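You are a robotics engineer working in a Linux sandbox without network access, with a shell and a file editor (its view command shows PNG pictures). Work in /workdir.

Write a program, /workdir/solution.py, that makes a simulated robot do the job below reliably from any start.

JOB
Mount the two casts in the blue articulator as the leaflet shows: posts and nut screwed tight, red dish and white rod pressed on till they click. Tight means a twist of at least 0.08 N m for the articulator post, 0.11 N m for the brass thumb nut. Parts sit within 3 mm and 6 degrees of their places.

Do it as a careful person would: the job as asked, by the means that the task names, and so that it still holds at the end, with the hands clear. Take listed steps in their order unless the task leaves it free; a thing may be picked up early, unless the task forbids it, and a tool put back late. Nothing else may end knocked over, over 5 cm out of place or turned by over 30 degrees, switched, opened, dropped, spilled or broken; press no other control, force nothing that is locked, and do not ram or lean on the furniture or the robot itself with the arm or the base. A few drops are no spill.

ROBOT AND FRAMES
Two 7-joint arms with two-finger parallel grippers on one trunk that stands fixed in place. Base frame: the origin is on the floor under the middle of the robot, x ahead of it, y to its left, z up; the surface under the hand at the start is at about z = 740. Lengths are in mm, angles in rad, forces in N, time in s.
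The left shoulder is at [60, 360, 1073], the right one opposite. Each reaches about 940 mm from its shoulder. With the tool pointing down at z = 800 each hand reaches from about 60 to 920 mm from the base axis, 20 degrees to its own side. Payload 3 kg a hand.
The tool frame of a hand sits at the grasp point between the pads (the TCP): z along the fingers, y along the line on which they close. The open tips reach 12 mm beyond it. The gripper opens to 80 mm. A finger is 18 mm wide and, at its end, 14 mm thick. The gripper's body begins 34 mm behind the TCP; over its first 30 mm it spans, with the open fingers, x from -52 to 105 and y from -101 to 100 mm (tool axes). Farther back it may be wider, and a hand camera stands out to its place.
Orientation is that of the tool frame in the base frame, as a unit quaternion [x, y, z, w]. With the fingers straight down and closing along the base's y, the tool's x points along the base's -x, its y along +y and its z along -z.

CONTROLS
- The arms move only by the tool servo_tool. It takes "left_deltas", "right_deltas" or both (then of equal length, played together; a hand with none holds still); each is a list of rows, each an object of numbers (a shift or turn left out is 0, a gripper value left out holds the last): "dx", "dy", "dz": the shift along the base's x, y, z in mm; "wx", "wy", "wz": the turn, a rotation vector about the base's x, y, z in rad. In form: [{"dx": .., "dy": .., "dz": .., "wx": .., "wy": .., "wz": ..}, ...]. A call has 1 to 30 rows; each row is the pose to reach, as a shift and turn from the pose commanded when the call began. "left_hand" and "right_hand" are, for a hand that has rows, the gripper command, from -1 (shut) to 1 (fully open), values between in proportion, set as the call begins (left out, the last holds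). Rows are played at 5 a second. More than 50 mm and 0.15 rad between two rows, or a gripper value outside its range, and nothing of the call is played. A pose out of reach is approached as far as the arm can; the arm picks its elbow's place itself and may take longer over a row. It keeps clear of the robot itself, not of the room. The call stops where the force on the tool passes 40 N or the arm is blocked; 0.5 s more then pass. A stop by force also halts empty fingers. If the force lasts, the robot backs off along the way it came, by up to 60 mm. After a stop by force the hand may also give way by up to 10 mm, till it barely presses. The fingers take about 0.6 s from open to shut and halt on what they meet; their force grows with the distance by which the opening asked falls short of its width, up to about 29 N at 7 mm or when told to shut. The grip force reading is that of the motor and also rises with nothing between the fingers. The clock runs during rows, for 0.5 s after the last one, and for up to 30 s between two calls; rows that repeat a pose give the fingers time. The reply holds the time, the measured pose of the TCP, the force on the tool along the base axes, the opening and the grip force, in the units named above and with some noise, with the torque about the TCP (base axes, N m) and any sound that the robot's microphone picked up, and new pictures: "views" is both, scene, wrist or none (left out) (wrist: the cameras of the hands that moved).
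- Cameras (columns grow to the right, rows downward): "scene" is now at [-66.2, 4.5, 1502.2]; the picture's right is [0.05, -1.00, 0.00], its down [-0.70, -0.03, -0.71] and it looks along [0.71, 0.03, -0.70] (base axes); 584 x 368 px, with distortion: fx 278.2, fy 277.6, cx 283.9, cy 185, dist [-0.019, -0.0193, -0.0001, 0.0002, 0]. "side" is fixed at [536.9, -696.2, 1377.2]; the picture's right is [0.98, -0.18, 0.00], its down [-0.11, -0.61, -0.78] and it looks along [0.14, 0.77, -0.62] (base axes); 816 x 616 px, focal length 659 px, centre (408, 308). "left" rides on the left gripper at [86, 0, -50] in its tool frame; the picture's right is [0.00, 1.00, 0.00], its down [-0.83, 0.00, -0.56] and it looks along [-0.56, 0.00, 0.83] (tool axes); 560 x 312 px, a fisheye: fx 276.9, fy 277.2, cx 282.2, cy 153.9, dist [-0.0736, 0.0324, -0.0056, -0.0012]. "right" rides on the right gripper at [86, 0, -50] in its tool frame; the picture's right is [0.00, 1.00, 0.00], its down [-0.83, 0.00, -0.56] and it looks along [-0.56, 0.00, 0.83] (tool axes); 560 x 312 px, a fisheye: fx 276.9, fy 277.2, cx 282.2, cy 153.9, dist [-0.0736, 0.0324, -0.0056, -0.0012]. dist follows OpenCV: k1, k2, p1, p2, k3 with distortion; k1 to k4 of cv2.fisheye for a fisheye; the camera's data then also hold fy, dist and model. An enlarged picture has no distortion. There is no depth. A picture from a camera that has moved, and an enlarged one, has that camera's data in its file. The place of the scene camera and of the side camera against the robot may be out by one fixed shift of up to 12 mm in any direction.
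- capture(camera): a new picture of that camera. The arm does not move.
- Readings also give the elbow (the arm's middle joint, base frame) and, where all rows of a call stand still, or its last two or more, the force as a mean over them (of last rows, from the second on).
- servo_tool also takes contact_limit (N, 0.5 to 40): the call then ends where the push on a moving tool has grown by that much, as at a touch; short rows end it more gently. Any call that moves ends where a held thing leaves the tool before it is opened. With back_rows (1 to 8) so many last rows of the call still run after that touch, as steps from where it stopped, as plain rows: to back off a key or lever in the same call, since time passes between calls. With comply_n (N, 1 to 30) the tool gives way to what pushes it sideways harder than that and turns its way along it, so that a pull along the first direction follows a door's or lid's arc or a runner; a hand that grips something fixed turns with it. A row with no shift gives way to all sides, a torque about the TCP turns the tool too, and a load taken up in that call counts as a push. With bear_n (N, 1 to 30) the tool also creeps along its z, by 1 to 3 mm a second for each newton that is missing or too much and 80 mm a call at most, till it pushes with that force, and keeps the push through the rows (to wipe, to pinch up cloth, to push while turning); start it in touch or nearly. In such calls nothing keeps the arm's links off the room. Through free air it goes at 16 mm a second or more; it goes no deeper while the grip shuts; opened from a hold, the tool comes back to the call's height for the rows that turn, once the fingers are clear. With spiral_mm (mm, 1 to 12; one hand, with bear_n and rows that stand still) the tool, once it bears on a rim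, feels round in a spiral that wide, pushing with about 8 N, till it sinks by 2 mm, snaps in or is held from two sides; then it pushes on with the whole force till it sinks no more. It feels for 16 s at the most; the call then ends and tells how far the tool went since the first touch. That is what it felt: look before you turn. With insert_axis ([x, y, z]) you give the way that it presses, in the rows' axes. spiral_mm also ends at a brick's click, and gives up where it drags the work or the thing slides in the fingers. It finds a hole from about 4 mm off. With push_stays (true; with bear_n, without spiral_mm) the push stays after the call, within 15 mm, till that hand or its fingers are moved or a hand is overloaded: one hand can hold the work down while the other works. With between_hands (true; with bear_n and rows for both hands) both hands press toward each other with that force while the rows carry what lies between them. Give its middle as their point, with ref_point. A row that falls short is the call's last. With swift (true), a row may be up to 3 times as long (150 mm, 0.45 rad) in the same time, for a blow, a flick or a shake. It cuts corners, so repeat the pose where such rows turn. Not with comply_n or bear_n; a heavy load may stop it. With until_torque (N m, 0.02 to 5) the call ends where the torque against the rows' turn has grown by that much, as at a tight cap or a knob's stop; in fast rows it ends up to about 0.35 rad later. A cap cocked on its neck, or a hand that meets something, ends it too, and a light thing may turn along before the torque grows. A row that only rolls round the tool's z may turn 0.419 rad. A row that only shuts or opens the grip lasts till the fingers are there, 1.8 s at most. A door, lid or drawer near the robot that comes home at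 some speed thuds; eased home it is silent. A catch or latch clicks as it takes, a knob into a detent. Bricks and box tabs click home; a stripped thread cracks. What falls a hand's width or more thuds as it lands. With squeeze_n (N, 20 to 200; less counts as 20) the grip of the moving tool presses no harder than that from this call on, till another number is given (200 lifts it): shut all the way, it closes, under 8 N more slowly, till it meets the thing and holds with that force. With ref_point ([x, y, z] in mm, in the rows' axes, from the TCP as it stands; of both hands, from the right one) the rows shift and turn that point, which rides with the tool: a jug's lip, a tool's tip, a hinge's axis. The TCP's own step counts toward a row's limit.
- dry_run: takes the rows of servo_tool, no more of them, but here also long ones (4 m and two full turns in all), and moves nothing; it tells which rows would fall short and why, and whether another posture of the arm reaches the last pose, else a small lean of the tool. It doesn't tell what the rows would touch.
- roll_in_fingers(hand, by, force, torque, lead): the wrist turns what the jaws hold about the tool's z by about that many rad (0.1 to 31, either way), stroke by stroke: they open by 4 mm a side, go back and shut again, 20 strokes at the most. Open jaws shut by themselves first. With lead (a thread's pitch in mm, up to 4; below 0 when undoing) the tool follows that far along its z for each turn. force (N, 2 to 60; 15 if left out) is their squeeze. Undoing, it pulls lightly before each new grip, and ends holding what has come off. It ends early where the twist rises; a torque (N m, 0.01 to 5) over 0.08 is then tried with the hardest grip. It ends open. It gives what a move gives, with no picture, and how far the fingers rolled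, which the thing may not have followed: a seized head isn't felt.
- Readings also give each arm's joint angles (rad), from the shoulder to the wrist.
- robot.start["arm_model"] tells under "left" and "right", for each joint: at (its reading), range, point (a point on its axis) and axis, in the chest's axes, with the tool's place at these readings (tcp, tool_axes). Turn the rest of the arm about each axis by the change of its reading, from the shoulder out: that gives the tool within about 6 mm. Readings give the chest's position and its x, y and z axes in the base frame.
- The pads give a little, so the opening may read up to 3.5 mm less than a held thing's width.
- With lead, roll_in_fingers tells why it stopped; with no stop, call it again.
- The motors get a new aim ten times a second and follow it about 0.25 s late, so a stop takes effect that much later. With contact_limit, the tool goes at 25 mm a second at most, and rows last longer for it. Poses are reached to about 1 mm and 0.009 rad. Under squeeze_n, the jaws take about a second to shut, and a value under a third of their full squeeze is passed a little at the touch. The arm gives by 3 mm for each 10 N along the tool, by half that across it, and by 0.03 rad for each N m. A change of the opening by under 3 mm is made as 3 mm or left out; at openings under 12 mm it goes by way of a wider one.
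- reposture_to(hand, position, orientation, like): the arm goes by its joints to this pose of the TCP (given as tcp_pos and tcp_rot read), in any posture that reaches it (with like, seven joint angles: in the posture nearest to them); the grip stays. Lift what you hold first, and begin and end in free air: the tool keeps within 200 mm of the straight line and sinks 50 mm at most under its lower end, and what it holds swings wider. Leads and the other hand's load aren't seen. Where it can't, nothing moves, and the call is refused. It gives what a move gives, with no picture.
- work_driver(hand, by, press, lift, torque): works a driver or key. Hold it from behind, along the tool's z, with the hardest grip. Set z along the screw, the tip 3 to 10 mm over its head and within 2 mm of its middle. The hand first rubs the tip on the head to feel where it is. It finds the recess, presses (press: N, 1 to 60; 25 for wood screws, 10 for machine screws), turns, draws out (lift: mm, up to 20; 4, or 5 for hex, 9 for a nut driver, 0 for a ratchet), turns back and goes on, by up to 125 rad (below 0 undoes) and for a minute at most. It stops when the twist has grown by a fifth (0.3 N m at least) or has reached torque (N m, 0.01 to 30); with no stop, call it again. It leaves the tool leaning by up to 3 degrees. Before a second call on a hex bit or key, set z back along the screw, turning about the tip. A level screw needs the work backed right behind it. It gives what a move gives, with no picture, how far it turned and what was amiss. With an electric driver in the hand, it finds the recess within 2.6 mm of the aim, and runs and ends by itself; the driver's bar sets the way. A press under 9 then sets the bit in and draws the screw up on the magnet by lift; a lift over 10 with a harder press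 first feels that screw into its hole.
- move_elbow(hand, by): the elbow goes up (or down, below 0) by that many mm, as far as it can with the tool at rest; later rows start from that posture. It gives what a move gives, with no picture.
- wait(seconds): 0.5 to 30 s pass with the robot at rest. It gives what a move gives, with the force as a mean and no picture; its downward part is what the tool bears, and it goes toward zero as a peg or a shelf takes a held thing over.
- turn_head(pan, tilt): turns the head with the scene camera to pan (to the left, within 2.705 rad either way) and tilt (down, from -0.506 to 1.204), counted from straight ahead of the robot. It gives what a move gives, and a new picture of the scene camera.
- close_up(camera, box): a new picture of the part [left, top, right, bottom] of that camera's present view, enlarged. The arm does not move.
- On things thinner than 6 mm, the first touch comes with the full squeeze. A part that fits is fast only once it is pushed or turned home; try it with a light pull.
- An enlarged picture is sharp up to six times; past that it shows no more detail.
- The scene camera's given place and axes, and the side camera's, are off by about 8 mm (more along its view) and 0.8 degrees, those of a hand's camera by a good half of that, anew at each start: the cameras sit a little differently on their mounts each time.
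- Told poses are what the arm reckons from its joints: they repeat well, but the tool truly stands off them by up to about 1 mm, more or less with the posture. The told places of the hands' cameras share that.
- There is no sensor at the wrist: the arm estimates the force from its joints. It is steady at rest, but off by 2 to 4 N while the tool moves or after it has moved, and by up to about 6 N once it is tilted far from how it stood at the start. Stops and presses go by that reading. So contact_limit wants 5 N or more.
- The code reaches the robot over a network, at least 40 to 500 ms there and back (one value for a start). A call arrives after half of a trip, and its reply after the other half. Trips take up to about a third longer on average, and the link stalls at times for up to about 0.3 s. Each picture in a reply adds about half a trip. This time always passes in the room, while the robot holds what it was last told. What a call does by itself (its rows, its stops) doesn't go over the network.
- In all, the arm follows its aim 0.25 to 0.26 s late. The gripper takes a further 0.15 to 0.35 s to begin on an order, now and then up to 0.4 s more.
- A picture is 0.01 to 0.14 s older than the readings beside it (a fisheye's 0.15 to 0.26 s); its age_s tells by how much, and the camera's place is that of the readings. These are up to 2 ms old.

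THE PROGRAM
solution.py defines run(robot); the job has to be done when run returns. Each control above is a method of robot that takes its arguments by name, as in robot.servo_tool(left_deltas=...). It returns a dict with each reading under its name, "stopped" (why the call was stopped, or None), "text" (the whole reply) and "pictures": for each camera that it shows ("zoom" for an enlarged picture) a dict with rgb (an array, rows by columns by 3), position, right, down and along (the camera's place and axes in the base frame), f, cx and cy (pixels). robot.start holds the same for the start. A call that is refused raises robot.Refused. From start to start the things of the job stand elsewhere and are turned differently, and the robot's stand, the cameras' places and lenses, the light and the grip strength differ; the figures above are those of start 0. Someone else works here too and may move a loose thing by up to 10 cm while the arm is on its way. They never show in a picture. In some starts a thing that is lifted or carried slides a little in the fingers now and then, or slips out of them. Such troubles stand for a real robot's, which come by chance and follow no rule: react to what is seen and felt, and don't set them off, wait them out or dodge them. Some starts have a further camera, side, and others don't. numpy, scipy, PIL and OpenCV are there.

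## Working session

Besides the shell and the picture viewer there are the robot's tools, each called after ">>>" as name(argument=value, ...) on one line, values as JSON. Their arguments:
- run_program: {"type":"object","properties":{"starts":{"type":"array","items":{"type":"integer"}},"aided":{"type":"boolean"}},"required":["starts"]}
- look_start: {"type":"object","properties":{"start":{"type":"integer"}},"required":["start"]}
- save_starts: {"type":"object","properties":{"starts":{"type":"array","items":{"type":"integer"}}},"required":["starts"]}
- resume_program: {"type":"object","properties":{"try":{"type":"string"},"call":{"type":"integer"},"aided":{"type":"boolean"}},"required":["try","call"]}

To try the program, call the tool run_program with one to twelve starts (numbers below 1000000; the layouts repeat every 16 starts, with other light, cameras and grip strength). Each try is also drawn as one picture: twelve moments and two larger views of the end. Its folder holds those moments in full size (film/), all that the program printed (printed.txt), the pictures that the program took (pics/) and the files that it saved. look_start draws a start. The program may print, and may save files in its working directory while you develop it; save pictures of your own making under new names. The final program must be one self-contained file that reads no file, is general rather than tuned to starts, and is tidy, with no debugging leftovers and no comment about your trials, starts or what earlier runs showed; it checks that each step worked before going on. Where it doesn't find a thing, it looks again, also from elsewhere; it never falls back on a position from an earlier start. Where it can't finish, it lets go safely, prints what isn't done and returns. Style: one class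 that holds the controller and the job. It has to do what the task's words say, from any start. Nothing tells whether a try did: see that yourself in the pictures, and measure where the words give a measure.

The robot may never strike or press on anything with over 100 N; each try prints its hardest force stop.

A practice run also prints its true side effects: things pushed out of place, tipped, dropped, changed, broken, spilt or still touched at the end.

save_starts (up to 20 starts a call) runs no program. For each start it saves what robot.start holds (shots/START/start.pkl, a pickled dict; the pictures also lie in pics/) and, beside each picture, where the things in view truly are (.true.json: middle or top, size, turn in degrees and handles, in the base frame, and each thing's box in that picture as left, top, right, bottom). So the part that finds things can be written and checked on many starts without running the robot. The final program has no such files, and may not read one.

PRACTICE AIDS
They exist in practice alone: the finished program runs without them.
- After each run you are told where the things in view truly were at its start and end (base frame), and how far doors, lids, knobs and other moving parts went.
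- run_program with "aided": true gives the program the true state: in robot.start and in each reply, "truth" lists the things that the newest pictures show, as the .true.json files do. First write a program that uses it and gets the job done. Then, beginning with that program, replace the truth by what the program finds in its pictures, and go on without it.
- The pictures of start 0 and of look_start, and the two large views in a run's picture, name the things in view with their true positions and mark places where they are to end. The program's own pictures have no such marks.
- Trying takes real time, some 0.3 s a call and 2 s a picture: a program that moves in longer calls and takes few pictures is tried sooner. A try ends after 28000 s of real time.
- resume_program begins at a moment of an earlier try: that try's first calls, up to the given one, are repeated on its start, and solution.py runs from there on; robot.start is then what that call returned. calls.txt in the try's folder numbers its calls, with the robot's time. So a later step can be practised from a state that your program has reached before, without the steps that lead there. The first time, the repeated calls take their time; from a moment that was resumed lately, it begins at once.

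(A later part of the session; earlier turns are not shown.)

```bash
cd /workdir && cat src/head.py src/job.py
```

```text
"""Mounts two dental casts in the blue articulator, in the order of its leaflet.

The parts are found by their colours and measured by fitting their shapes to the edges in the hand
cameras' pictures. Each is looked at again before it is taken, before it is set down and afterwards.
Lengths are in mm and angles in degrees, unless they go to the robot.
"""

from collections import Counter
from functools import cache
from types import SimpleNamespace as Record

import cv2
import numpy as np
from scipy import ndimage
from scipy.spatial import cKDTree
from scipy.spatial.transform import Rotation

DEG = np.pi / 180
UP = np.array([0.0, 0.0, 1.0])
TABLE = 740.0
# ---------------------------------------------------------------- the controller and the job

ROW_KEYS = ("dx", "dy", "dz", "wx", "wy", "wz")
SURVEY_ORDER = ("bow", "orange plate", "bite record", "dish", "lower cast", "upper cast", "black plate", "nut",
                "post", "post", "guide pin", "rod", "cast board")
SEEN = 0.24
ATTEMPTS = 8


class Setback(Exception):
    """Something went otherwise than planned, and the step has to be begun anew."""


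def thing(kind, where):
    return Record(kind=kind, pose=where, step=None, failed=[], lost=False)


def headroom(kind):
    return 55 if kind == "guide pin" else 32


def raised(tool, height):
    return pose((0, 0, height)) @ tool


class Mounting:
    """Drives the two arms through the leaflet's steps."""

    def __init__(self, robot):
        self.robot = robot
        self.state = dict(robot.start)
        self.fisheyes = {hand: robot.capture(camera=hand)["pictures"][hand] for hand in SIDES}
        self.lenses = {name: Record(mount=np.eye(4), gain=np.ones(3)) for name in (*SIDES, "scene")}
        self.at_work = set()
        self.load = None
        self.things = []
        self.mounted = {}
        self.fast = set()
        self.clicked = self.frame_is_near = False
        self.setbacks = Counter()
        self.clutter = np.zeros((0, 3))
        self.area = self.wood = None
        self.assembly_views = {hand: [] for hand in SIDES}

    # ------------------------------------------------------------ what is known

    @property
    def frame(self):
        return self.mounted["frame"]

    def others(self, *left_out):
        left_out += (self.load.part,) if self.load else ()
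        return [one for one in self.things if not one.lost and not any(one is other for other in left_out)]

    def world(self, *left_out):
        return surroundings(self.others(*left_out), self.clutter)

    def load_of(self, hand):
        return self.load if self.load and self.load.hand == hand else None

    def load_pose(self):
        return self.tool(self.load.hand) @ self.load.held

    def scenery(self, *left_out):
        return [(MODELS[one.kind], one.pose) for one in self.others(*left_out)]

    def loose(self, kind=None):
        return [one for one in self.things if not one.step and one.kind in GRIPS and kind in (None, one.kind)]

    def seat(self, one):
        """Where a step's part belongs, going by the part that it goes on. One that settles by itself
        is drawn halfway toward the frame's line, so that the stack stays straight."""
        nominal = seats(self.frame.pose)[one.base]
        off = inv(nominal) @ self.mounted[one.base].pose
        share = 0.5 if one.depth < 6 else 1.0
        return nominal @ pose((*share * off[:2, 3], 0)) @ spin(share * heading(off)) @ one.place

    def shift(self, part, where):
        """Gives a mounted part a new pose, and takes along all that is on it."""
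        moved, part.pose = where @ inv(part.pose), where
        for name, other in self.mounted.items():
            if name != "frame" and STEP_NAMED[name].base == part.step:
                self.shift(other, moved @ other.pose)

    def unmount(self, one):
        """Takes a step for undone, and all that build on it."""
        self.mounted.pop(one.name).step = None
        self.fast.discard(one.name)
        for other in STEPS:
            if other.base == one.name and other.name in self.mounted:
                self.mounted[other.name].lost = True
                self.unmount(other)

    def undone(self):
        return [one for one in STEPS if one.name not in (self.fast if one.twist or one.click else self.mounted)]

    # ------------------------------------------------------------ moving

    def note(self, reply):
        self.state.update(reply)
        self.clicked |= any(line.startswith("heard") and "snap" in line for line in reply["text"].splitlines())
        return reply

    def tool(self, hand):
        return pose(self.state[hand + "_tcp_pos"], Rotation.from_quat(self.state[hand + "_tcp_rot"]).as_matrix())

    def opening(self, hand):
        return self.state[hand + "_gripper_width"]

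    def play(self, hand, poses, **options):
        """Sends the tool through the poses. Returns why it stopped early, or None."""
        base = self.tool(hand)
        for first in range(0, len(poses), 30):
            chunk = poses[first:first + 30]
            rows = [dict(zip(ROW_KEYS, map(float, np.r_[p[:3, 3] - base[:3, 3], rotvec(p @ inv(base))]))) for p in chunk]
            stopped = self.note(self.robot.servo_tool(**{hand + "_deltas": rows}, **options))["stopped"]
            if stopped:
                break
            base = chunk[-1]
        if self.load_of(hand) and (self.opening(hand) < self.load.width - 2.5 or "left the tool" in (stopped or "")):
            self.catch_up()
        return stopped

    def catch_up(self):
        """The held part has slipped: gives it up for lost, or finds how it hangs in the fingers now."""
        load, part = self.load, self.load.part
        part.pose, self.load = self.load_pose(), None
        self.play(load.hand, [self.tool(load.hand)] * 6)
        if self.opening(load.hand) < 3:
            part.lost = True
            raise Setback(f"the {part.kind} slipped out of the fingers")
        self.load, load.width = load, self.opening(load.hand)
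        self.weigh_up()
        raise Setback(f"the {part.kind} slid in the fingers")

    def glide(self, hand, *goals, pace=35, **options):
        poses = [self.tool(hand)]
        for goal in goals:
            leg = stations(hand, poses[-1], goal, pace)
            poses += leg[:-1] + [goal] * (2 if len(leg) > 2 else 1)
        return self.play(hand, poses[1:] + poses[-1:] * (len(leg) <= 2), **options)

    def miss(self, hand, goal):
        """How far the tool is off a pose, counting a degree as a millimetre."""
        tool = self.tool(hand)
        return max(norm(tool[:3, 3] - goal[:3, 3]), norm(rotvec(tool @ inv(goal))) / DEG)

    def travel(self, hand, goal, opening=None, alone=True):
        """Moves through free air, by a way that keeps clear of all known things. Alone, it parks the other hand first."""
        other, world, load = OTHER[hand], self.world(), self.load_of(hand)
        if other in self.at_work and alone:
            self.park(other)
        if other in self.at_work:
            held = [carry(self.load_pose(), MODELS[self.load.kind].coarse)] if self.load_of(other) else []
            world.points = np.concatenate([world.points, hand_cloud(self.tool(other), self.opening(other)), *held])
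        self.at_work.add(hand)
        joints = self.state[hand + "_joint angles"]
        if max(abs(joints[0]), abs(joints[2])) > 1.8:
            self.untangle(hand)
        options = {} if opening is None else {hand + "_hand": float(opening / 40 - 1)}
        stops = route(world, hand, self.tool(hand), goal, max(self.opening(hand), opening or 0), load)
        stopped = self.glide(hand, *stops, pace=25 if load else 38, **options)
        if not stopped and self.miss(hand, goal) > 2:
            stopped = self.glide(hand, goal)
        if stopped or self.miss(hand, goal) > 4:
            self.untangle(hand)
            raise Setback(f"the {hand} arm didn't get there ({stopped or 'out of reach'})")

    def untangle(self, hand):
        """Rises, and takes an easy posture there."""
        tool = self.tool(hand)
        self.glide(hand, raised(tool, max(TABLE + 300 - tool[2, 3], 0)))
        self.reposture(hand, within_reach(hand, pose((max(tool[0, 3], 620), tool[1, 3], TABLE + 330)) @ DOWN))

    def reposture(self, hand, tool):
        turn = Rotation.from_matrix(tool[:3, :3]).as_quat()
        self.note(self.robot.reposture_to(hand=hand, position=tool[:3, 3].tolist(), orientation=turn.tolist(), like=EASY_JOINTS))

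    def park(self, hand):
        self.travel(hand, parking(hand), alone=False)
        self.at_work.discard(hand)

    def creep(self, hand, goal, limit=7.0):
        """Moves straight and ever more slowly to a pose, and stops at a touch. Returns how far it stayed short."""
        start = self.tool(hand)
        length = norm(goal[:3, 3] - start[:3, 3])
        left = [0.0, 0.0]
        while left[0] < length:
            left.insert(0, left[0] + np.clip(0.25 * left[0], 1.3, 5))
        turn = rotvec(start @ inv(goal))
        way = [nudge(goal, np.r_[start[:3, 3] - goal[:3, 3], turn] * rest / max(length, 1e-3)) for rest in left[1:]]
        self.play(hand, way, contact_limit=limit)
        return float((goal[:3, 3] - self.tool(hand)[:3, 3]) @ unit(goal[:3, 3] - start[:3, 3]))

    def set_fingers(self, hand, width):
        self.play(hand, [self.tool(hand)], **{hand + "_hand": float(np.clip(width / 40 - 1, -1, 1))})

    # ------------------------------------------------------------ looking

    def shoot(self, hand, point, radius):
        """An enlarged picture of what lies within a radius of a point."""
        lens = self.lenses[hand]
        local = carry(inv(self.tool(hand) @ CAMERA @ lens.mount), point)
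        half = np.clip(radius * norm(local) / local[2] ** 2, 0.17, 0.75)
        box = fisheye_box(self.fisheyes[hand], local[:2] / local[2], half)
        view = make_view(self.robot.close_up(camera=hand, box=box)["pictures"]["zoom"], lens, self.opening(hand))
        view.carried = [(MODELS[self.load.kind], self.load_pose())] if self.load else []
        return view

    def look(self, hand, part, radius, earlier=(), toward=None, slope=30):
        """Takes a picture of a part from a free place that sees it well, and otherwise than the earlier views."""
        here = self.tool(hand)
        tool = plan_look(hand, part, radius, earlier, [here, here if toward is None else toward], slope,
                         self.world(), self.scenery(part), self.load)
        if tool is None:
            raise Setback(f"found no place to look at the {part.kind} from")
        self.travel(hand, tool)
        return self.shoot(hand, carry(part.pose, MODELS[part.kind].middle), radius)

    def nearer_hand(self, part):
        return min(SIDES, key=lambda hand: norm(part.pose[:3, 3] - shoulder(hand)) - 60 * (hand in self.at_work))

    def find_frame(self):
        """The frame's rough place, from the head's camera."""
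        area = np.array([(300, -700), (1200, 700)])
        for pan, tilt in ((0, 0.78), (0.5, 0.78), (-0.5, 0.78), (0, 1.0)):
            height, width = self.note(self.robot.turn_head(pan=pan, tilt=tilt))["pictures"]["scene"]["rgb"].shape[:2]
            box = [int(v) for v in (0.25 * width, 0.25 * height, 0.75 * width, 0.75 * height)]
            view = make_view(self.robot.close_up(camera="scene", box=box)["pictures"]["zoom"], self.lenses["scene"])
            found = find("frame", [view], area, [])
            if found and found.score > 0.15:
                return found.pose
        raise Setback("the blue frame isn't in sight")

    def sweep(self, hand, middle):
        """Pictures from above of one side of the table."""
        views = []
        for aside in (420, 290, 160, 30):
            point = np.array([middle[0] - 50, middle[1] + aside * SIDES[hand], TABLE])
            self.travel(hand, within_reach(hand, vantage(point, 340, 0, 10)))
            views.append(self.shoot(hand, point, 225))
        return views

    def survey(self):
        """Finds the frame, calibrates the hand cameras on it, and finds the other things."""
        for hand in SIDES:
            self.reposture(hand, parking(hand))
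        where = self.find_frame()
        views = []
        for hand in SIDES:
            fingers = []
            for width in (30, 80):
                self.set_fingers(hand, width)
                fingers.append(self.shoot(hand, self.tool(hand)[:3, 3], width / 2 + 18))
            self.lenses[hand].gain = white_balance(fingers[-1])
            above = self.sweep(hand, where[:3, 3])
            found = find("frame", above, square(where[:3, 3], 150), [])
            if not found or found.score < 0.1:
                raise Setback("the blue frame isn't where it seemed to be")
            around = []
            for azimuth, slope in ((25, 35), (-35, 50), (-70, 20), (-130, 25)):
                point = found.pose[:3, 3] + 15 * UP
                self.travel(hand, within_reach(hand, vantage(point, 300, azimuth * SIDES[hand], slope)))
                around.append(self.shoot(hand, point, 135))
            where, score = calibrate(self.lenses[hand], found.pose, around + above[2:], fingers)
            if score < 0.35:
                raise Setback(f"the {hand} camera couldn't be calibrated")
            views += above + around[:2]
        self.take_stock(where, views)

    def take_stock(self, frame, views):
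        self.things = [thing("frame", pose((*frame[:2, 3], TABLE)) @ spin(heading(frame)))]
        self.things[0].step, self.mounted["frame"] = "frame", self.things[0]
        self.area = np.array([frame[:2, 3] - (300, 600), frame[:2, 3] + (260, 600)])
        for kind in SURVEY_ORDER:
            found = find_any_way(kind, views, self.area + [(20, 80), (-60, -80)], self.scenery())
            if kind not in BOARDS or found.score > 0.1:
                self.things.append(thing(kind, found.pose if found.score else frame))
                self.things[-1].lost = kind not in BOARDS and found.score < SEEN
        pin = self.loose("guide pin")[0]
        if not pin.lost and lean(pin.pose) < 10:
            starts = [pose((*pin.pose[:2, 3], TABLE + 8)) @ spin(yaw) @ inv(pose(PIN_HOLDER)) for yaw in range(0, 360, 6)]
            self.things.append(thing("parts board", best_fit("parts board", starts, views, self.scenery()).pose))
        self.wood, covered = bare_table(views, self.area)
        self.clutter = clutter_points(covered & ~footprints(self.others(), self.area, covered.shape, 12), self.area)
        self.wood |= footprints([self.frame], self.area, covered.shape, 10)
        world = self.world()
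        for part in self.loose():
            part.pose = settled(part.kind, part.pose, world)

    def spot(self, part, views, area):
        """The best fit of a part in an area, however it lies: on the table or on the articulator."""
        scenery = self.scenery(part)
        fits = [find_any_way(part.kind, views, area, scenery, (0, 8), 0.42)]
        around = square(self.frame.pose[:3, 3], 105)
< truncated lines 316-546 >
        if plan:
            self.travel(plan.hand, plan.start @ pose((0, 0, -STAND_OFF)), 0)
            self.assembly_views = {side: [] for side in SIDES}
            part.lost = True
            if self.creep(plan.hand, plan.start) < 3:
                self.creep(plan.hand, plan.end, 6)
                self.glide(plan.hand, pose(3 * unit(plan.start[:3, 3] - plan.end[:3, 3])) @ self.tool(plan.hand))
            self.glide(plan.hand, self.tool(plan.hand) @ pose((0, 0, -STAND_OFF)), pace=9)
        return bool(plan)

    def make_way(self, part):
        """For a part that no hand can bring to its seat: gets it to a better place, or else a neighbour away."""
        if plan_lift(part, self.world()) and (self.relay(part) or self.hand_over(part) or self.carry_off(part)):
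            return True
        def distance(other):
            return norm(carry(other.pose, MODELS[other.kind].middle) - carry(part.pose, MODELS[part.kind].middle))
        neighbours = sorted((other for other in self.loose() if other is not part and distance(other) < 160), key=distance)
        movable = [other for other in neighbours if plan_lift(other, self.world())]
        return (any(plan_lift(part, self.world(other)) and self.relay(other) for other in movable)
                or self.shove(part) or any(self.relay(other) for other in movable))

    def rehearsal(self, one, part):
        """The other things as they will stand when it is a step's turn."""
        places, things = seats(self.frame.pose), self.others(part)
        for earlier in STEPS[:STEPS.index(one)]:
            if earlier.name not in self.mounted:
                taken = next((other for other in things if other.kind == earlier.kind and not other.step), None)
                ghost = thing(earlier.kind, places[earlier.name])
                ghost.step = earlier.name
                things = [other for other in things if other is not taken] + [ghost]
        return things

    # ------------------------------------------------------------ the steps

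    def draw_frame_near(self):
        """Slides the frame toward the robot by its front peg, till the screws are within reach from above."""
        if self.frame.lost:
            self.find_frame_again()
        assembly = self.mounted.values()
        room = ndimage.binary_erosion(self.wood, iterations=6) & ~footprints(self.others(*assembly), self.area, self.wood.shape, 5)
        distance = plan_pull(self.frame.pose, self.world(*assembly), room, self.area)

        def planner(hands, near=None):
            goal = self.frame.pose @ pose((-distance, 0, 0))
            return plan_carry(self.frame, [goal], self.world(), self.world(*assembly), hands, near=near)

        plan = distance > 15 and planner(tuple(SIDES))
        if plan:
            plan = self.reach_for(plan, lambda hand, near: planner((hand,), near))
            self.take(plan)
            self.load = None
            self.glide(plan.hand, pose(plan.goal[:3, 3] - self.frame.pose[:3, 3]) @ self.tool(plan.hand), pace=5)
            self.release(plan.hand)
            self.shift(self.frame, plan.goal)
            self.view_assembly(plan.hand, self.frame)
        self.frame_is_near = True

    def plan_step(self, one, part=None, hand=None, near=None):
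        plans = [plan_carry(each, alike(one.kind, self.seat(one)), self.world(), self.world(each),
                            (hand,) if hand else tuple(SIDES), near=near) for each in ([part] if part else self.loose(one.kind))]
        return min(filter(None, plans), key=lambda plan: plan.cost, default=None)

    def aim(self, one, plan):
        """Hovers over the seat, and measures both it and the held part. Returns the tool pose that seats it."""
        hand, model, base = plan.hand, MODELS[one.kind], self.mounted[one.base]
        turn = spin(heading(inv(self.seat(one)) @ plan.goal))
        for attempt in range(3):
            goal = self.seat(one) @ turn @ inv(self.load.held)
            if attempt == 0 or self.miss(hand, raised(goal, one.depth + HOVER)) > 25:
                self.travel(hand, raised(goal, one.depth + HOVER + 20))
            self.creep(hand, raised(goal, one.depth + HOVER), 8)
            bottom, top = self.seat(one)[:3, 3] + one.depth * UP, self.tool(hand)[:3, 3]
            view = self.shoot(hand, (bottom + top) / 2, max(model.radius, norm(top - bottom) / 2, 50) + 25)
            self.weigh_up(view)
            moved = self.follow_frame([view])
            if attempt == 0 and (moved or 0) > 3:
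                self.view_assembly(hand, base)
                continue
            views = self.assembly_views[hand] + [view]
            self.follow_frame(views)
            if base is not self.frame:
                self.refit(base, views)
            better = self.seat(one) @ turn @ inv(self.load.held)
            if norm(better[:3, 3] - goal[:3, 3]) < 6 and norm(rotvec(better @ inv(goal))) < 4 * DEG:
                return better
            if not np.isfinite(strain(hand, better) + hazard(self.world(), hand, raised(better, 1), self.load.width + 9)):
                raise Setback(f"the {one.name} has turned too far in the fingers")
        raise Setback(f"couldn't line the {one.name} up with its place")

    def insert(self, one, hand, goal):
        """Lowers the held part into its seat, feeling for it if it stops on the rim. Says whether it has engaged."""
        def height():
            return self.tool(hand)[2, 3] - goal[2, 3]
        hover = raised(goal, one.depth + HOVER / 2)
        for _ in range(2):
            if self.miss(hand, hover) > 0.4:
                self.glide(hand, hover, pace=8)
        self.assembly_views = {side: [] for side in SIDES}
        first = max(one.proud - 20, 0) - 2
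        self.creep(hand, raised(goal, first), 6)
        for _ in range(2):
            if height() > one.proud:
                self.play(hand, [self.tool(hand)] * 3, bear_n=8, spiral_mm=3.5, insert_axis=[0, 0, -1])
                self.creep(hand, raised(self.tool(hand), min(first - height(), -1)), 5.5)
        if 0 < first and height() <= one.proud:
            self.creep(hand, raised(self.tool(hand), -1 - height()), 5.5)
        return height() <= one.proud

    def push(self, hand, depth, force):
        """Presses straight down till it holds firm."""
        start = self.tool(hand)
        self.play(hand, [raised(start, -z) for z in np.linspace(0, depth + force / 3, 21)[1:]], contact_limit=force)
        self.glide(hand, raised(self.tool(hand), 3), pace=2)

    def place(self, one):
        """Takes a step's part and puts it on its seat."""
        for part in self.loose():
            if part.lost:
                self.search(part)
        for part in self.loose(one.kind):
            if self.sits(one, part.pose):
                return self.mount(one, part, self.nearer_hand(part))
        plan = self.plan_step(one)
        if not plan:
            moved = any(self.make_way(part) for part in self.loose(one.kind))
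            raise Setback("a part had to be moved first" if moved else "found no way to take it")
        if not self.assembly_views[plan.hand]:
            if one.base == "frame":
                self.view_assembly(plan.hand, self.frame)
            else:
                self.check(STEP_NAMED[one.base], plan.hand)
        plan = self.reach_for(plan, lambda hand, near: self.plan_step(one, plan.part, hand, near))
        self.take(plan)
        self.lift(plan.hand)
        self.clicked = False
        for _ in range(3):
            goal = self.aim(one, plan)
            if self.insert(one, plan.hand, goal) or one.depth < 6:
                break
            self.glide(plan.hand, raised(goal, one.depth + HOVER), pace=6)
            self.view_assembly(plan.hand, self.mounted[one.base])
        else:
            raise Setback(f"the {one.name} didn't go on")
        if one.click and not self.clicked:
            self.push(plan.hand, self.tool(plan.hand)[2, 3] - goal[2, 3], 29)
        if one.click and self.clicked:
            self.fast.add(one.name)
        self.let_go()
        if one.depth > 30:
            plan.part.pose = self.seat(one)
        self.mount(one, plan.part, plan.hand, [self.shoot(plan.hand, carry(plan.part.pose, MODELS[one.kind].middle), 110)])

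    def mount(self, one, part, hand, views=()):
        part.step, self.mounted[one.name] = one.name, part
        self.check(one, hand, views)

    def sits(self, one, where):
        """Whether a step's part at this pose is in its place, or engaged there if it is still to be made fast."""
        off, middle = inv(self.seat(one)) @ where, MODELS[one.kind].middle * UP
        highest = one.proud if (one.twist or one.click) and one.name not in self.fast else 2.8
        askew = wrap(heading(off), PERIOD[one.kind]) if PERIOD[one.kind] else 0
        return norm((carry(off, middle) - middle)[:2]) < 2.9 and -4 < off[2, 3] < highest and lean(off) < 5.5 and abs(askew) < 5

    def check(self, one, hand, views=()):
        """Looks whether a step's part sits in its place, and again if in doubt. Returns how high over it."""
        part = self.mounted[one.name]
        for count in (2, 4):
            views = self.view_assembly(hand, part, views, count)
            if one.base == "bow":
                self.refit(self.mounted["bow"], views)
            found = likeliest(judged(part.kind, start, views, self.scenery(part), (5, 3, 2, 1.5), leeway_of(4, 3, 4, 6))
                              for start in (part.pose, self.seat(one)))
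            if found.score > 0.15 and self.sits(one, found.pose):
                off = inv(self.seat(one)) @ found.pose
                part.pose = found.pose @ spin((wrap(heading(off), PERIOD[one.kind]) if PERIOD[one.kind] else 0) - heading(off))
                return off[2, 3]
        part.pose, part.lost = found.pose, found.score < SEEN
        self.unmount(one)
        raise Setback(f"the {one.name} doesn't sit in its place")

    def screw(self, one):
        """Turns a step's part down from straight above till it is tight."""
        part = self.mounted[one.name]
        hand = plan_screwing(one.kind, self.seat(one), self.world(part))[1]
        if not self.assembly_views[hand]:
            self.check(one, hand)
        height, width = SCREW_GRIP[one.kind]
        seat = self.seat(one)[:3, 3]
        middle = carry(part.pose, MODELS[one.kind].middle)
        tool = upright_tool(hand, np.r_[(seat + middle)[:2] / 2, seat[2] + height + np.clip(part.pose[2, 3] - seat[2], 0, 6)])
        self.travel(hand, raised(tool, STAND_OFF), width + 12)
        self.assembly_views = {side: [] for side in SIDES}
        tight = 0
        if self.creep(hand, tool) < 3:
            if self.miss(hand, tool) > 0.5:
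                self.glide(hand, tool)
            for _ in range(7):
                reply = self.note(self.robot.roll_in_fingers(hand=hand, by=25, force=20, torque=one.twist, lead=1))
                tight += "rose to the torque" in reply["text"]
                if tight == 2 or reply["stopped"] and "rose to the torque" not in reply["text"]:
                    break
        self.set_fingers(hand, width + 12)
        self.glide(hand, raised(self.tool(hand), STAND_OFF), pace=9)
        if self.check(one, hand) > 2.5 or tight < 2:
            raise Setback(f"the {one.name} isn't tight")
        self.fast.add(one.name)

    def press(self, one):
        """Presses a step's part home with the tips of the shut fingers."""
        part = self.mounted[one.name]
        top = carry(part.pose, (0, 0, MODELS[one.kind].high[2])) + 12 * UP
        world = nearby(self.world(part), top, 200)
        _, hand, roll = min((float(strain(hand, upright_tool(hand, top, roll))) + hazard(world, hand, upright_tool(hand, top, roll), 0),
                             hand, roll) for hand in SIDES for roll in range(-120, 121, 30))
        tool = upright_tool(hand, top, roll)
        self.travel(hand, raised(tool, 20), 0)
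        self.assembly_views = {side: [] for side in SIDES}
        self.clicked = False
        for force in (24, 32):
            if not self.clicked:
                self.creep(hand, raised(tool, -7))
                self.push(hand, max(part.pose[2, 3] - self.seat(one)[2, 3], 0), force)
                self.glide(hand, raised(tool, 6), pace=4)
        self.glide(hand, raised(tool, STAND_OFF), pace=9)
        if self.check(one, hand) > 1.2 and not self.clicked:
            raise Setback(f"the {one.name} hasn't clicked")
        self.fast.add(one.name)

    def carry_out(self, one):
        if not self.frame_is_near:
            self.draw_frame_near()
        if one.name not in self.mounted:
            self.place(one)
        if one.twist and one.name not in self.fast:
            self.screw(one)
        if one.click and one.name not in self.fast:
            self.press(one)

    def free_hand(self, back=True):
        """Puts down whatever is held: on a free spot, upright if it can be, or else back where it was."""
        if self.load:
            load, world, model = self.load, self.world(), MODELS[self.load.kind]
            upright = alike("dish", np.eye(4)) if load.kind != "guide pin" else []
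            lying = [spin(yaw) @ pose(turn=load.origin[:3, :3]) for yaw in range(0, 360, 45)] if lean(load.origin) > 45 else []
            rests = [resting(load.kind, spot, turn) for spot in self.spots_for(load.part, world) for turn in upright + lying]
            def cost(rest):
                tool = rest @ inv(load.held)
                crowded = box_gaps(world, raised(rest, 4), np.array([(model.low, model.high)]))[0][0] < 1.5
                return (strain(load.hand, tool) + min(hazard(world, load.hand, tool, load.width + 10), 60) + tilts(tool) / 10
                        + lean(rest) / 5 + 20 * crowded + norm(tool[:3, 3] - self.tool(load.hand)[:3, 3]) / 100)
            self.set_down(min(rests + [load.origin] * bool(back and load.origin[2, 3] < TABLE + 15), key=cost, default=load.origin))

    def attempt(self, name, action):
        """Tries to do something. Says whether it came to its end."""
        try:
            self.free_hand()
            action()
            return True
        except (Setback, self.robot.Refused) as trouble:
            print(f"{name}: {trouble}")
            self.setbacks[name] += 1
            self.assembly_views = {side: [] for side in SIDES}
            return False

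    def persist(self, name, action):
        return any(self.attempt(name, action) for _ in range(ATTEMPTS))

    def run(self):
        if self.persist("survey", self.survey):
            while self.undone() and self.setbacks[self.undone()[0].name] < ATTEMPTS:
                one = self.undone()[0]
                self.attempt(one.name, lambda: self.carry_out(one))
        self.persist("hands", lambda: [self.park(hand) for hand in list(self.at_work)])
        print("Not done: " + ", ".join(one.name for one in self.undone()) if self.undone() else "The casts are mounted.")


def run(robot):
    Mounting(robot).run()
```

```bash
cd /workdir && sed -n 290,530p src/job.py
```

```text
    def spot(self, part, views, area):
        """The best fit of a part in an area, however it lies: on the table or on the articulator."""
        scenery = self.scenery(part)
        fits = [find_any_way(part.kind, views, area, scenery, (0, 8), 0.42)]
        around = square(self.frame.pose[:3, 3], 105)
        around = np.array([np.maximum(area[0], around[0]), np.minimum(area[1], around[1])])
        if part is not self.frame and likeliest(fits).score < 0.42 and (around[1] - around[0]).min() > 40:
            top = max(one.pose[2, 3] + MODELS[one.kind].high[2] for one in self.mounted.values() if one.kind not in SLENDER)
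            fits.append(find_any_way(part.kind, views, around, scenery, np.arange(14, top - TABLE + 6, 8), 0.42))
        return likeliest(fits)

    def measure(self, part, views):
        """Fits a loose part anew to views of its place. Says whether it is there, also in the last of them."""
        scenery, model = self.scenery(part), MODELS[part.kind]
        area = square(carry(part.pose, model.middle), model.radius + 20)
        best = likeliest([judged(part.kind, part.pose, views, scenery, (6, 4, 2.5, 1.5), leeway_of(5, 4, 8, 10)),
                          find(part.kind, views, area, scenery)])
        if best.score < 0.33:
            best = likeliest([best, self.spot(part, views, area)])
        last = judged(part.kind, best.pose, views[-1:], scenery, (1.5,), leeway_of(1, 1, 1, 1))
        if best.score < SEEN or last.score < 0.55 * best.score:
            return False
        part.pose = settled(part.kind, best.pose, self.world(part))
        return True

    def notice_moves(self, view):
        """Looks for any loose part whose place a view shows empty."""
        for part in self.loose():
            before, shown = part.pose, next(tints(MODELS[part.kind], part.pose, view, self.scenery(part)))
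            if len(shown) > 70 and shown.mean() < 0.07:
                self.search(part)
                if norm(part.pose[:3, 3] - before[:3, 3]) > 10:
                    raise Setback(f"the {part.kind} has been moved")

    def search(self, part):
        """Looks for a part that isn't where it was: first around that place, then all over the table."""
        part.lost = True
        middle = carry(part.pose, MODELS[part.kind].middle)
        around = thing("dish", pose((*middle[:2], TABLE + 25)))
        hand, views = self.nearer_hand(around), []
        for _ in range(3):
            views.append(self.look(hand, around, 190, views, slope=15))
        found = self.spot(part, views, square(middle, 210))
        if found.score < SEEN:
            for hand in SIDES:
                views += self.sweep(hand, self.area.mean(0))
            for _ in range(3):
                views.append(self.look(self.nearer_hand(self.frame), self.frame, 130, views[11:], slope=50))
            found = likeliest([found, self.spot(part, views, self.area)])
        if found.score < SEEN - 0.06:
            raise Setback(f"the {part.kind} isn't in sight")
        part.pose, part.lost = settled(part.kind, found.pose, self.world()), False

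    def follow_frame(self, views):
        """Fits the frame anew and takes all that is on it along. Returns how far it moved, or None if it isn't there."""
        scenery = self.scenery(self.frame)
        found = judged("frame", self.frame.pose, views, scenery, (8, 4, 2, 1.5), leeway_of(8, 0.7, 0.1, 5))
        if found.score < SEEN - 0.04:
            return None
        ends = [(-70, 0, 0), (70, 0, 0)]
        before = carry(self.frame.pose, ends)
        self.shift(self.frame, pose(found.pose[:3, 3]) @ spin(heading(found.pose)))
        return np.linalg.norm(carry(self.frame.pose, ends) - before, axis=1).max()

    def refit(self, part, views):
        """Fits a mounted part anew, close to where it was. Says whether it was seen there."""
        found = judged(part.kind, part.pose, views, self.scenery(part), (3, 2, 1.5, 1), leeway_of(1.5, 0.7, 0.5, 2))
        if found.score > 0.15:
            self.shift(part, found.pose)
        return found.score > 0.15

    def view_assembly(self, hand, part, views=(), count=2):
        """Fresh views of a mounted part, to which the frame is fitted."""
        views = list(views)
        while len(views) < count:
            views.append(self.look(hand, part, 110, views, slope=45))
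        if self.follow_frame(views) is None:
            if count < 4:
                return self.view_assembly(hand, self.frame, views, 4)
            self.find_frame_again()
        self.assembly_views[hand] = views
        return views

    def find_frame_again(self):
        before = self.frame.pose
        try:
            self.search(self.frame)
        finally:
            found, self.frame.pose, self.frame.lost = self.frame.pose, before, False
        self.shift(self.frame, found)
        self.frame_is_near = "red dish" in self.mounted
        raise Setback("the frame has moved")

    # ------------------------------------------------------------ handling

    def reach_for(self, plan, planner):
        """Looks at a plan's part from close by, and has it planned again for that hand. Ends over the part."""
        part, hand, model = plan.part, plan.hand, MODELS[plan.part.kind]
        views = []
        for _ in range(3):
            over = part.pose @ plan.grasp @ pose((0, plan.aside, -STAND_OFF))
            if not views:
                views.append(self.look(hand, part, model.radius + 35, [Record(eye=(over @ CAMERA)[:3, 3])], over))
                self.notice_moves(self.shoot(hand, carry(part.pose, model.middle), 200))
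            self.travel(hand, over, plan.opening)
            views.append(self.shoot(hand, carry(part.pose, model.middle), model.radius + 20))
            if not self.measure(part, views):
                part.lost = True
                raise Setback(f"the {part.kind} isn't where it was")
            plan = planner(hand, self.tool(hand))
            if not plan:
                raise Setback("found no way to take it")
            if self.miss(hand, part.pose @ plan.grasp @ pose((0, plan.aside, -STAND_OFF))) < 9:
                return plan
        raise Setback(f"couldn't make out how the {part.kind} lies")

    def take(self, plan):
        """From over a part: goes down, pinches it and checks the grip."""
        hand, part = plan.hand, plan.part
        tool = part.pose @ plan.grasp @ pose((0, plan.aside, 0))
        self.glide(hand, tool @ pose((0, 0, -STAND_OFF)), **{hand + "_hand": float(plan.opening / 40 - 1)})
        short = self.creep(hand, tool)
        if short < 3.5:
            if short > 0.8:
                self.glide(hand, self.tool(hand) @ pose((0, 0, -1)))
            self.set_fingers(hand, 0)
        if short >= 3.5 or not -4.5 < self.opening(hand) - plan.width < 3.5:
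            part.failed.append(tool)
            self.set_fingers(hand, plan.opening)
            self.glide(hand, tool @ pose((0, 0, -STAND_OFF)), pace=10)
            raise Setback(f"the fingers didn't get hold of the {part.kind}")
        held = inv(self.tool(hand)) @ pose(tool[:3, 1] * plan.aside) @ part.pose
        self.load = Record(part=part, kind=part.kind, held=held, width=self.opening(hand), hand=hand, origin=part.pose)

    def lift(self, hand):
        """Draws the held part off its peg or out of its holder."""
        where = self.load.part.pose
        way = (where[:3, 2] if lean(where) < 8 else UP) * headroom(self.load.kind)
        self.glide(hand, pose(way) @ self.tool(hand), pace=7)

    def weigh_up(self, view=None):
        """Fits the held part to a view; it may have slid or turned between the pads."""
        load, tool, model = self.load, self.tool(self.load.hand), MODELS[self.load.kind]
        view = view or self.shoot(load.hand, carry(self.load_pose(), model.middle), model.radius + 30)
        view.carried = []
        pivot = tool @ pose((0, 0, 2.5))
        down = unit(tool[:3, 1] * tool[2, 1] - UP)

        def rated(start, reaches, leeway):
            where, edges = fit(model, start, [view], (), reaches, leeway, pivot)
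            return Record(pose=where, score=edges * (1 + agreement(model, where, [view], ())) / 2)

        best = rated(self.load_pose(), (2.5, 1.5, 1), np.r_[1, 0.7, 1, DEG, DEG, DEG])
        slides = [(0, 0), (8, 0), (16, 0), (24, 0), (32, 0)] + [(slide, turn) for slide in (0, 8) for turn in (14, -14, 28, -28, 45, -45)]
        for slide, turn in slides:
            if turn == 0 or best.score < 0.26:
                start = pose(slide * down) @ pivot @ pitch(turn) @ inv(pivot) @ self.load_pose()
                slid = rated(start, (9, 6, 4, 2.5, 1.5, 1), np.r_[4, 0.7, 4, 1.5 * DEG, 8 * DEG, 2 * DEG])
                if slid.score > 1.12 * best.score + 0.02:
                    best = slid
        if best.score > 0.1:
            load.held = inv(tool) @ best.pose
        view.carried = [(model, self.load_pose())]

    def release(self, hand, back=STAND_OFF):
        """Opens the fingers a little and backs off along them."""
        self.set_fingers(hand, min(self.opening(hand) + 10, 80))
        self.glide(hand, self.tool(hand) @ pose((0, 0, -back)), pace=9)

    def let_go(self):
        load = self.load
        load.part.pose, self.load = self.load_pose(), None
        self.release(load.hand)

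    def set_down(self, rest):
        """Puts the held part down on the table or a board."""
        hand = self.load.hand
        self.travel(hand, raised(rest @ inv(self.load.held), headroom(self.load.kind)))
        self.weigh_up()
        self.glide(hand, raised(rest @ inv(self.load.held), headroom(self.load.kind) - 6), pace=8)
        self.creep(hand, raised(rest @ inv(self.load.held), -2.5), 5.5)
        self.let_go()

    def spots_for(self, part, world, *ghosts):
        room = flat_room(self.wood, self.area, self.others() + list(ghosts))
        return free_spots(room, self.area, world, norm(MODELS[part.kind].high[:2] - MODELS[part.kind].low[:2]) / 2 + 10)

    def relay(self, part):
        """Moves a part to a free spot from which it can be taken well to its seat. Says whether it could."""
        one = next(one for one in STEPS if one.kind == part.kind and one.name not in self.mounted)
        later = self.rehearsal(one, part)
        after = surroundings(self.others(part) + [ghost for ghost in later if ghost.step], self.clutter)
        first = plan_relay(part, seats(self.frame.pose)[one.name], self.world(), after, surroundings(later, self.clutter),
                           self.spots_for(part, after, *later))
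        if first:
            plan = self.reach_for(first, lambda hand, near: plan_carry(part, first.goals, self.world(), after, (hand,), near=near))
            self.take(plan)
            self.lift(plan.hand)
            self.set_down(plan.goal)
            part.pose = first.rest
        return bool(first)

    def hand_over(self, part):
        """Turns a toppled part upright by passing it from hand to hand, and sets it down. Says whether it could."""
        def planner(hands, near=None):
            after = self.world(part)
            return plan_handover(part, self.world(), after, self.spots_for(part, after), self.frame.pose[:3, 3], hands, near)
        plan = lean(part.pose) > 45 and planner(tuple(SIDES))
        if plan:
            plan = self.reach_for(plan, lambda hand, near: planner((hand,), near))
            self.take(plan)
            self.lift(plan.hand)
            self.travel(plan.hand, plan.goal @ inv(self.load.held))
            self.travel(plan.then.hand, plan.goal @ plan.then.grasp @ pose((0, 0, -APART)), plan.then.opening, alone=False)
            self.weigh_up()
            part.pose = self.load_pose()
            self.take(plan.then)
            self.release(plan.hand, APART)
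            self.park(plan.hand)
            self.free_hand(back=False)
        return bool(plan)

    def carry_off(self, part):
        """Takes a part however it can be taken, and puts it on a free spot. Says whether it could."""
        plan = plan_lift(part, self.world())
        if plan:
            plan = self.reach_for(plan, lambda hand, near: plan_lift(part, self.world(), (hand,), near))
            self.take(plan)
            self.lift(plan.hand)
            self.free_hand(back=False)
        return bool(plan)

    def shove(self, part):
        """Pushes a part out of a tight place with the tips of the shut fingers. Says whether it could."""
        table = ndimage.binary_fill_holes(self.wood | footprints(self.others(), self.area, self.wood.shape, 14))
        plan = plan_shove(part, self.world(), self.world(part), ndimage.binary_erosion(table, iterations=8), self.area)
        if plan:
            self.travel(plan.hand, plan.start @ pose((0, 0, -STAND_OFF)), 0)
            self.assembly_views = {side: [] for side in SIDES}
            part.lost = True
```

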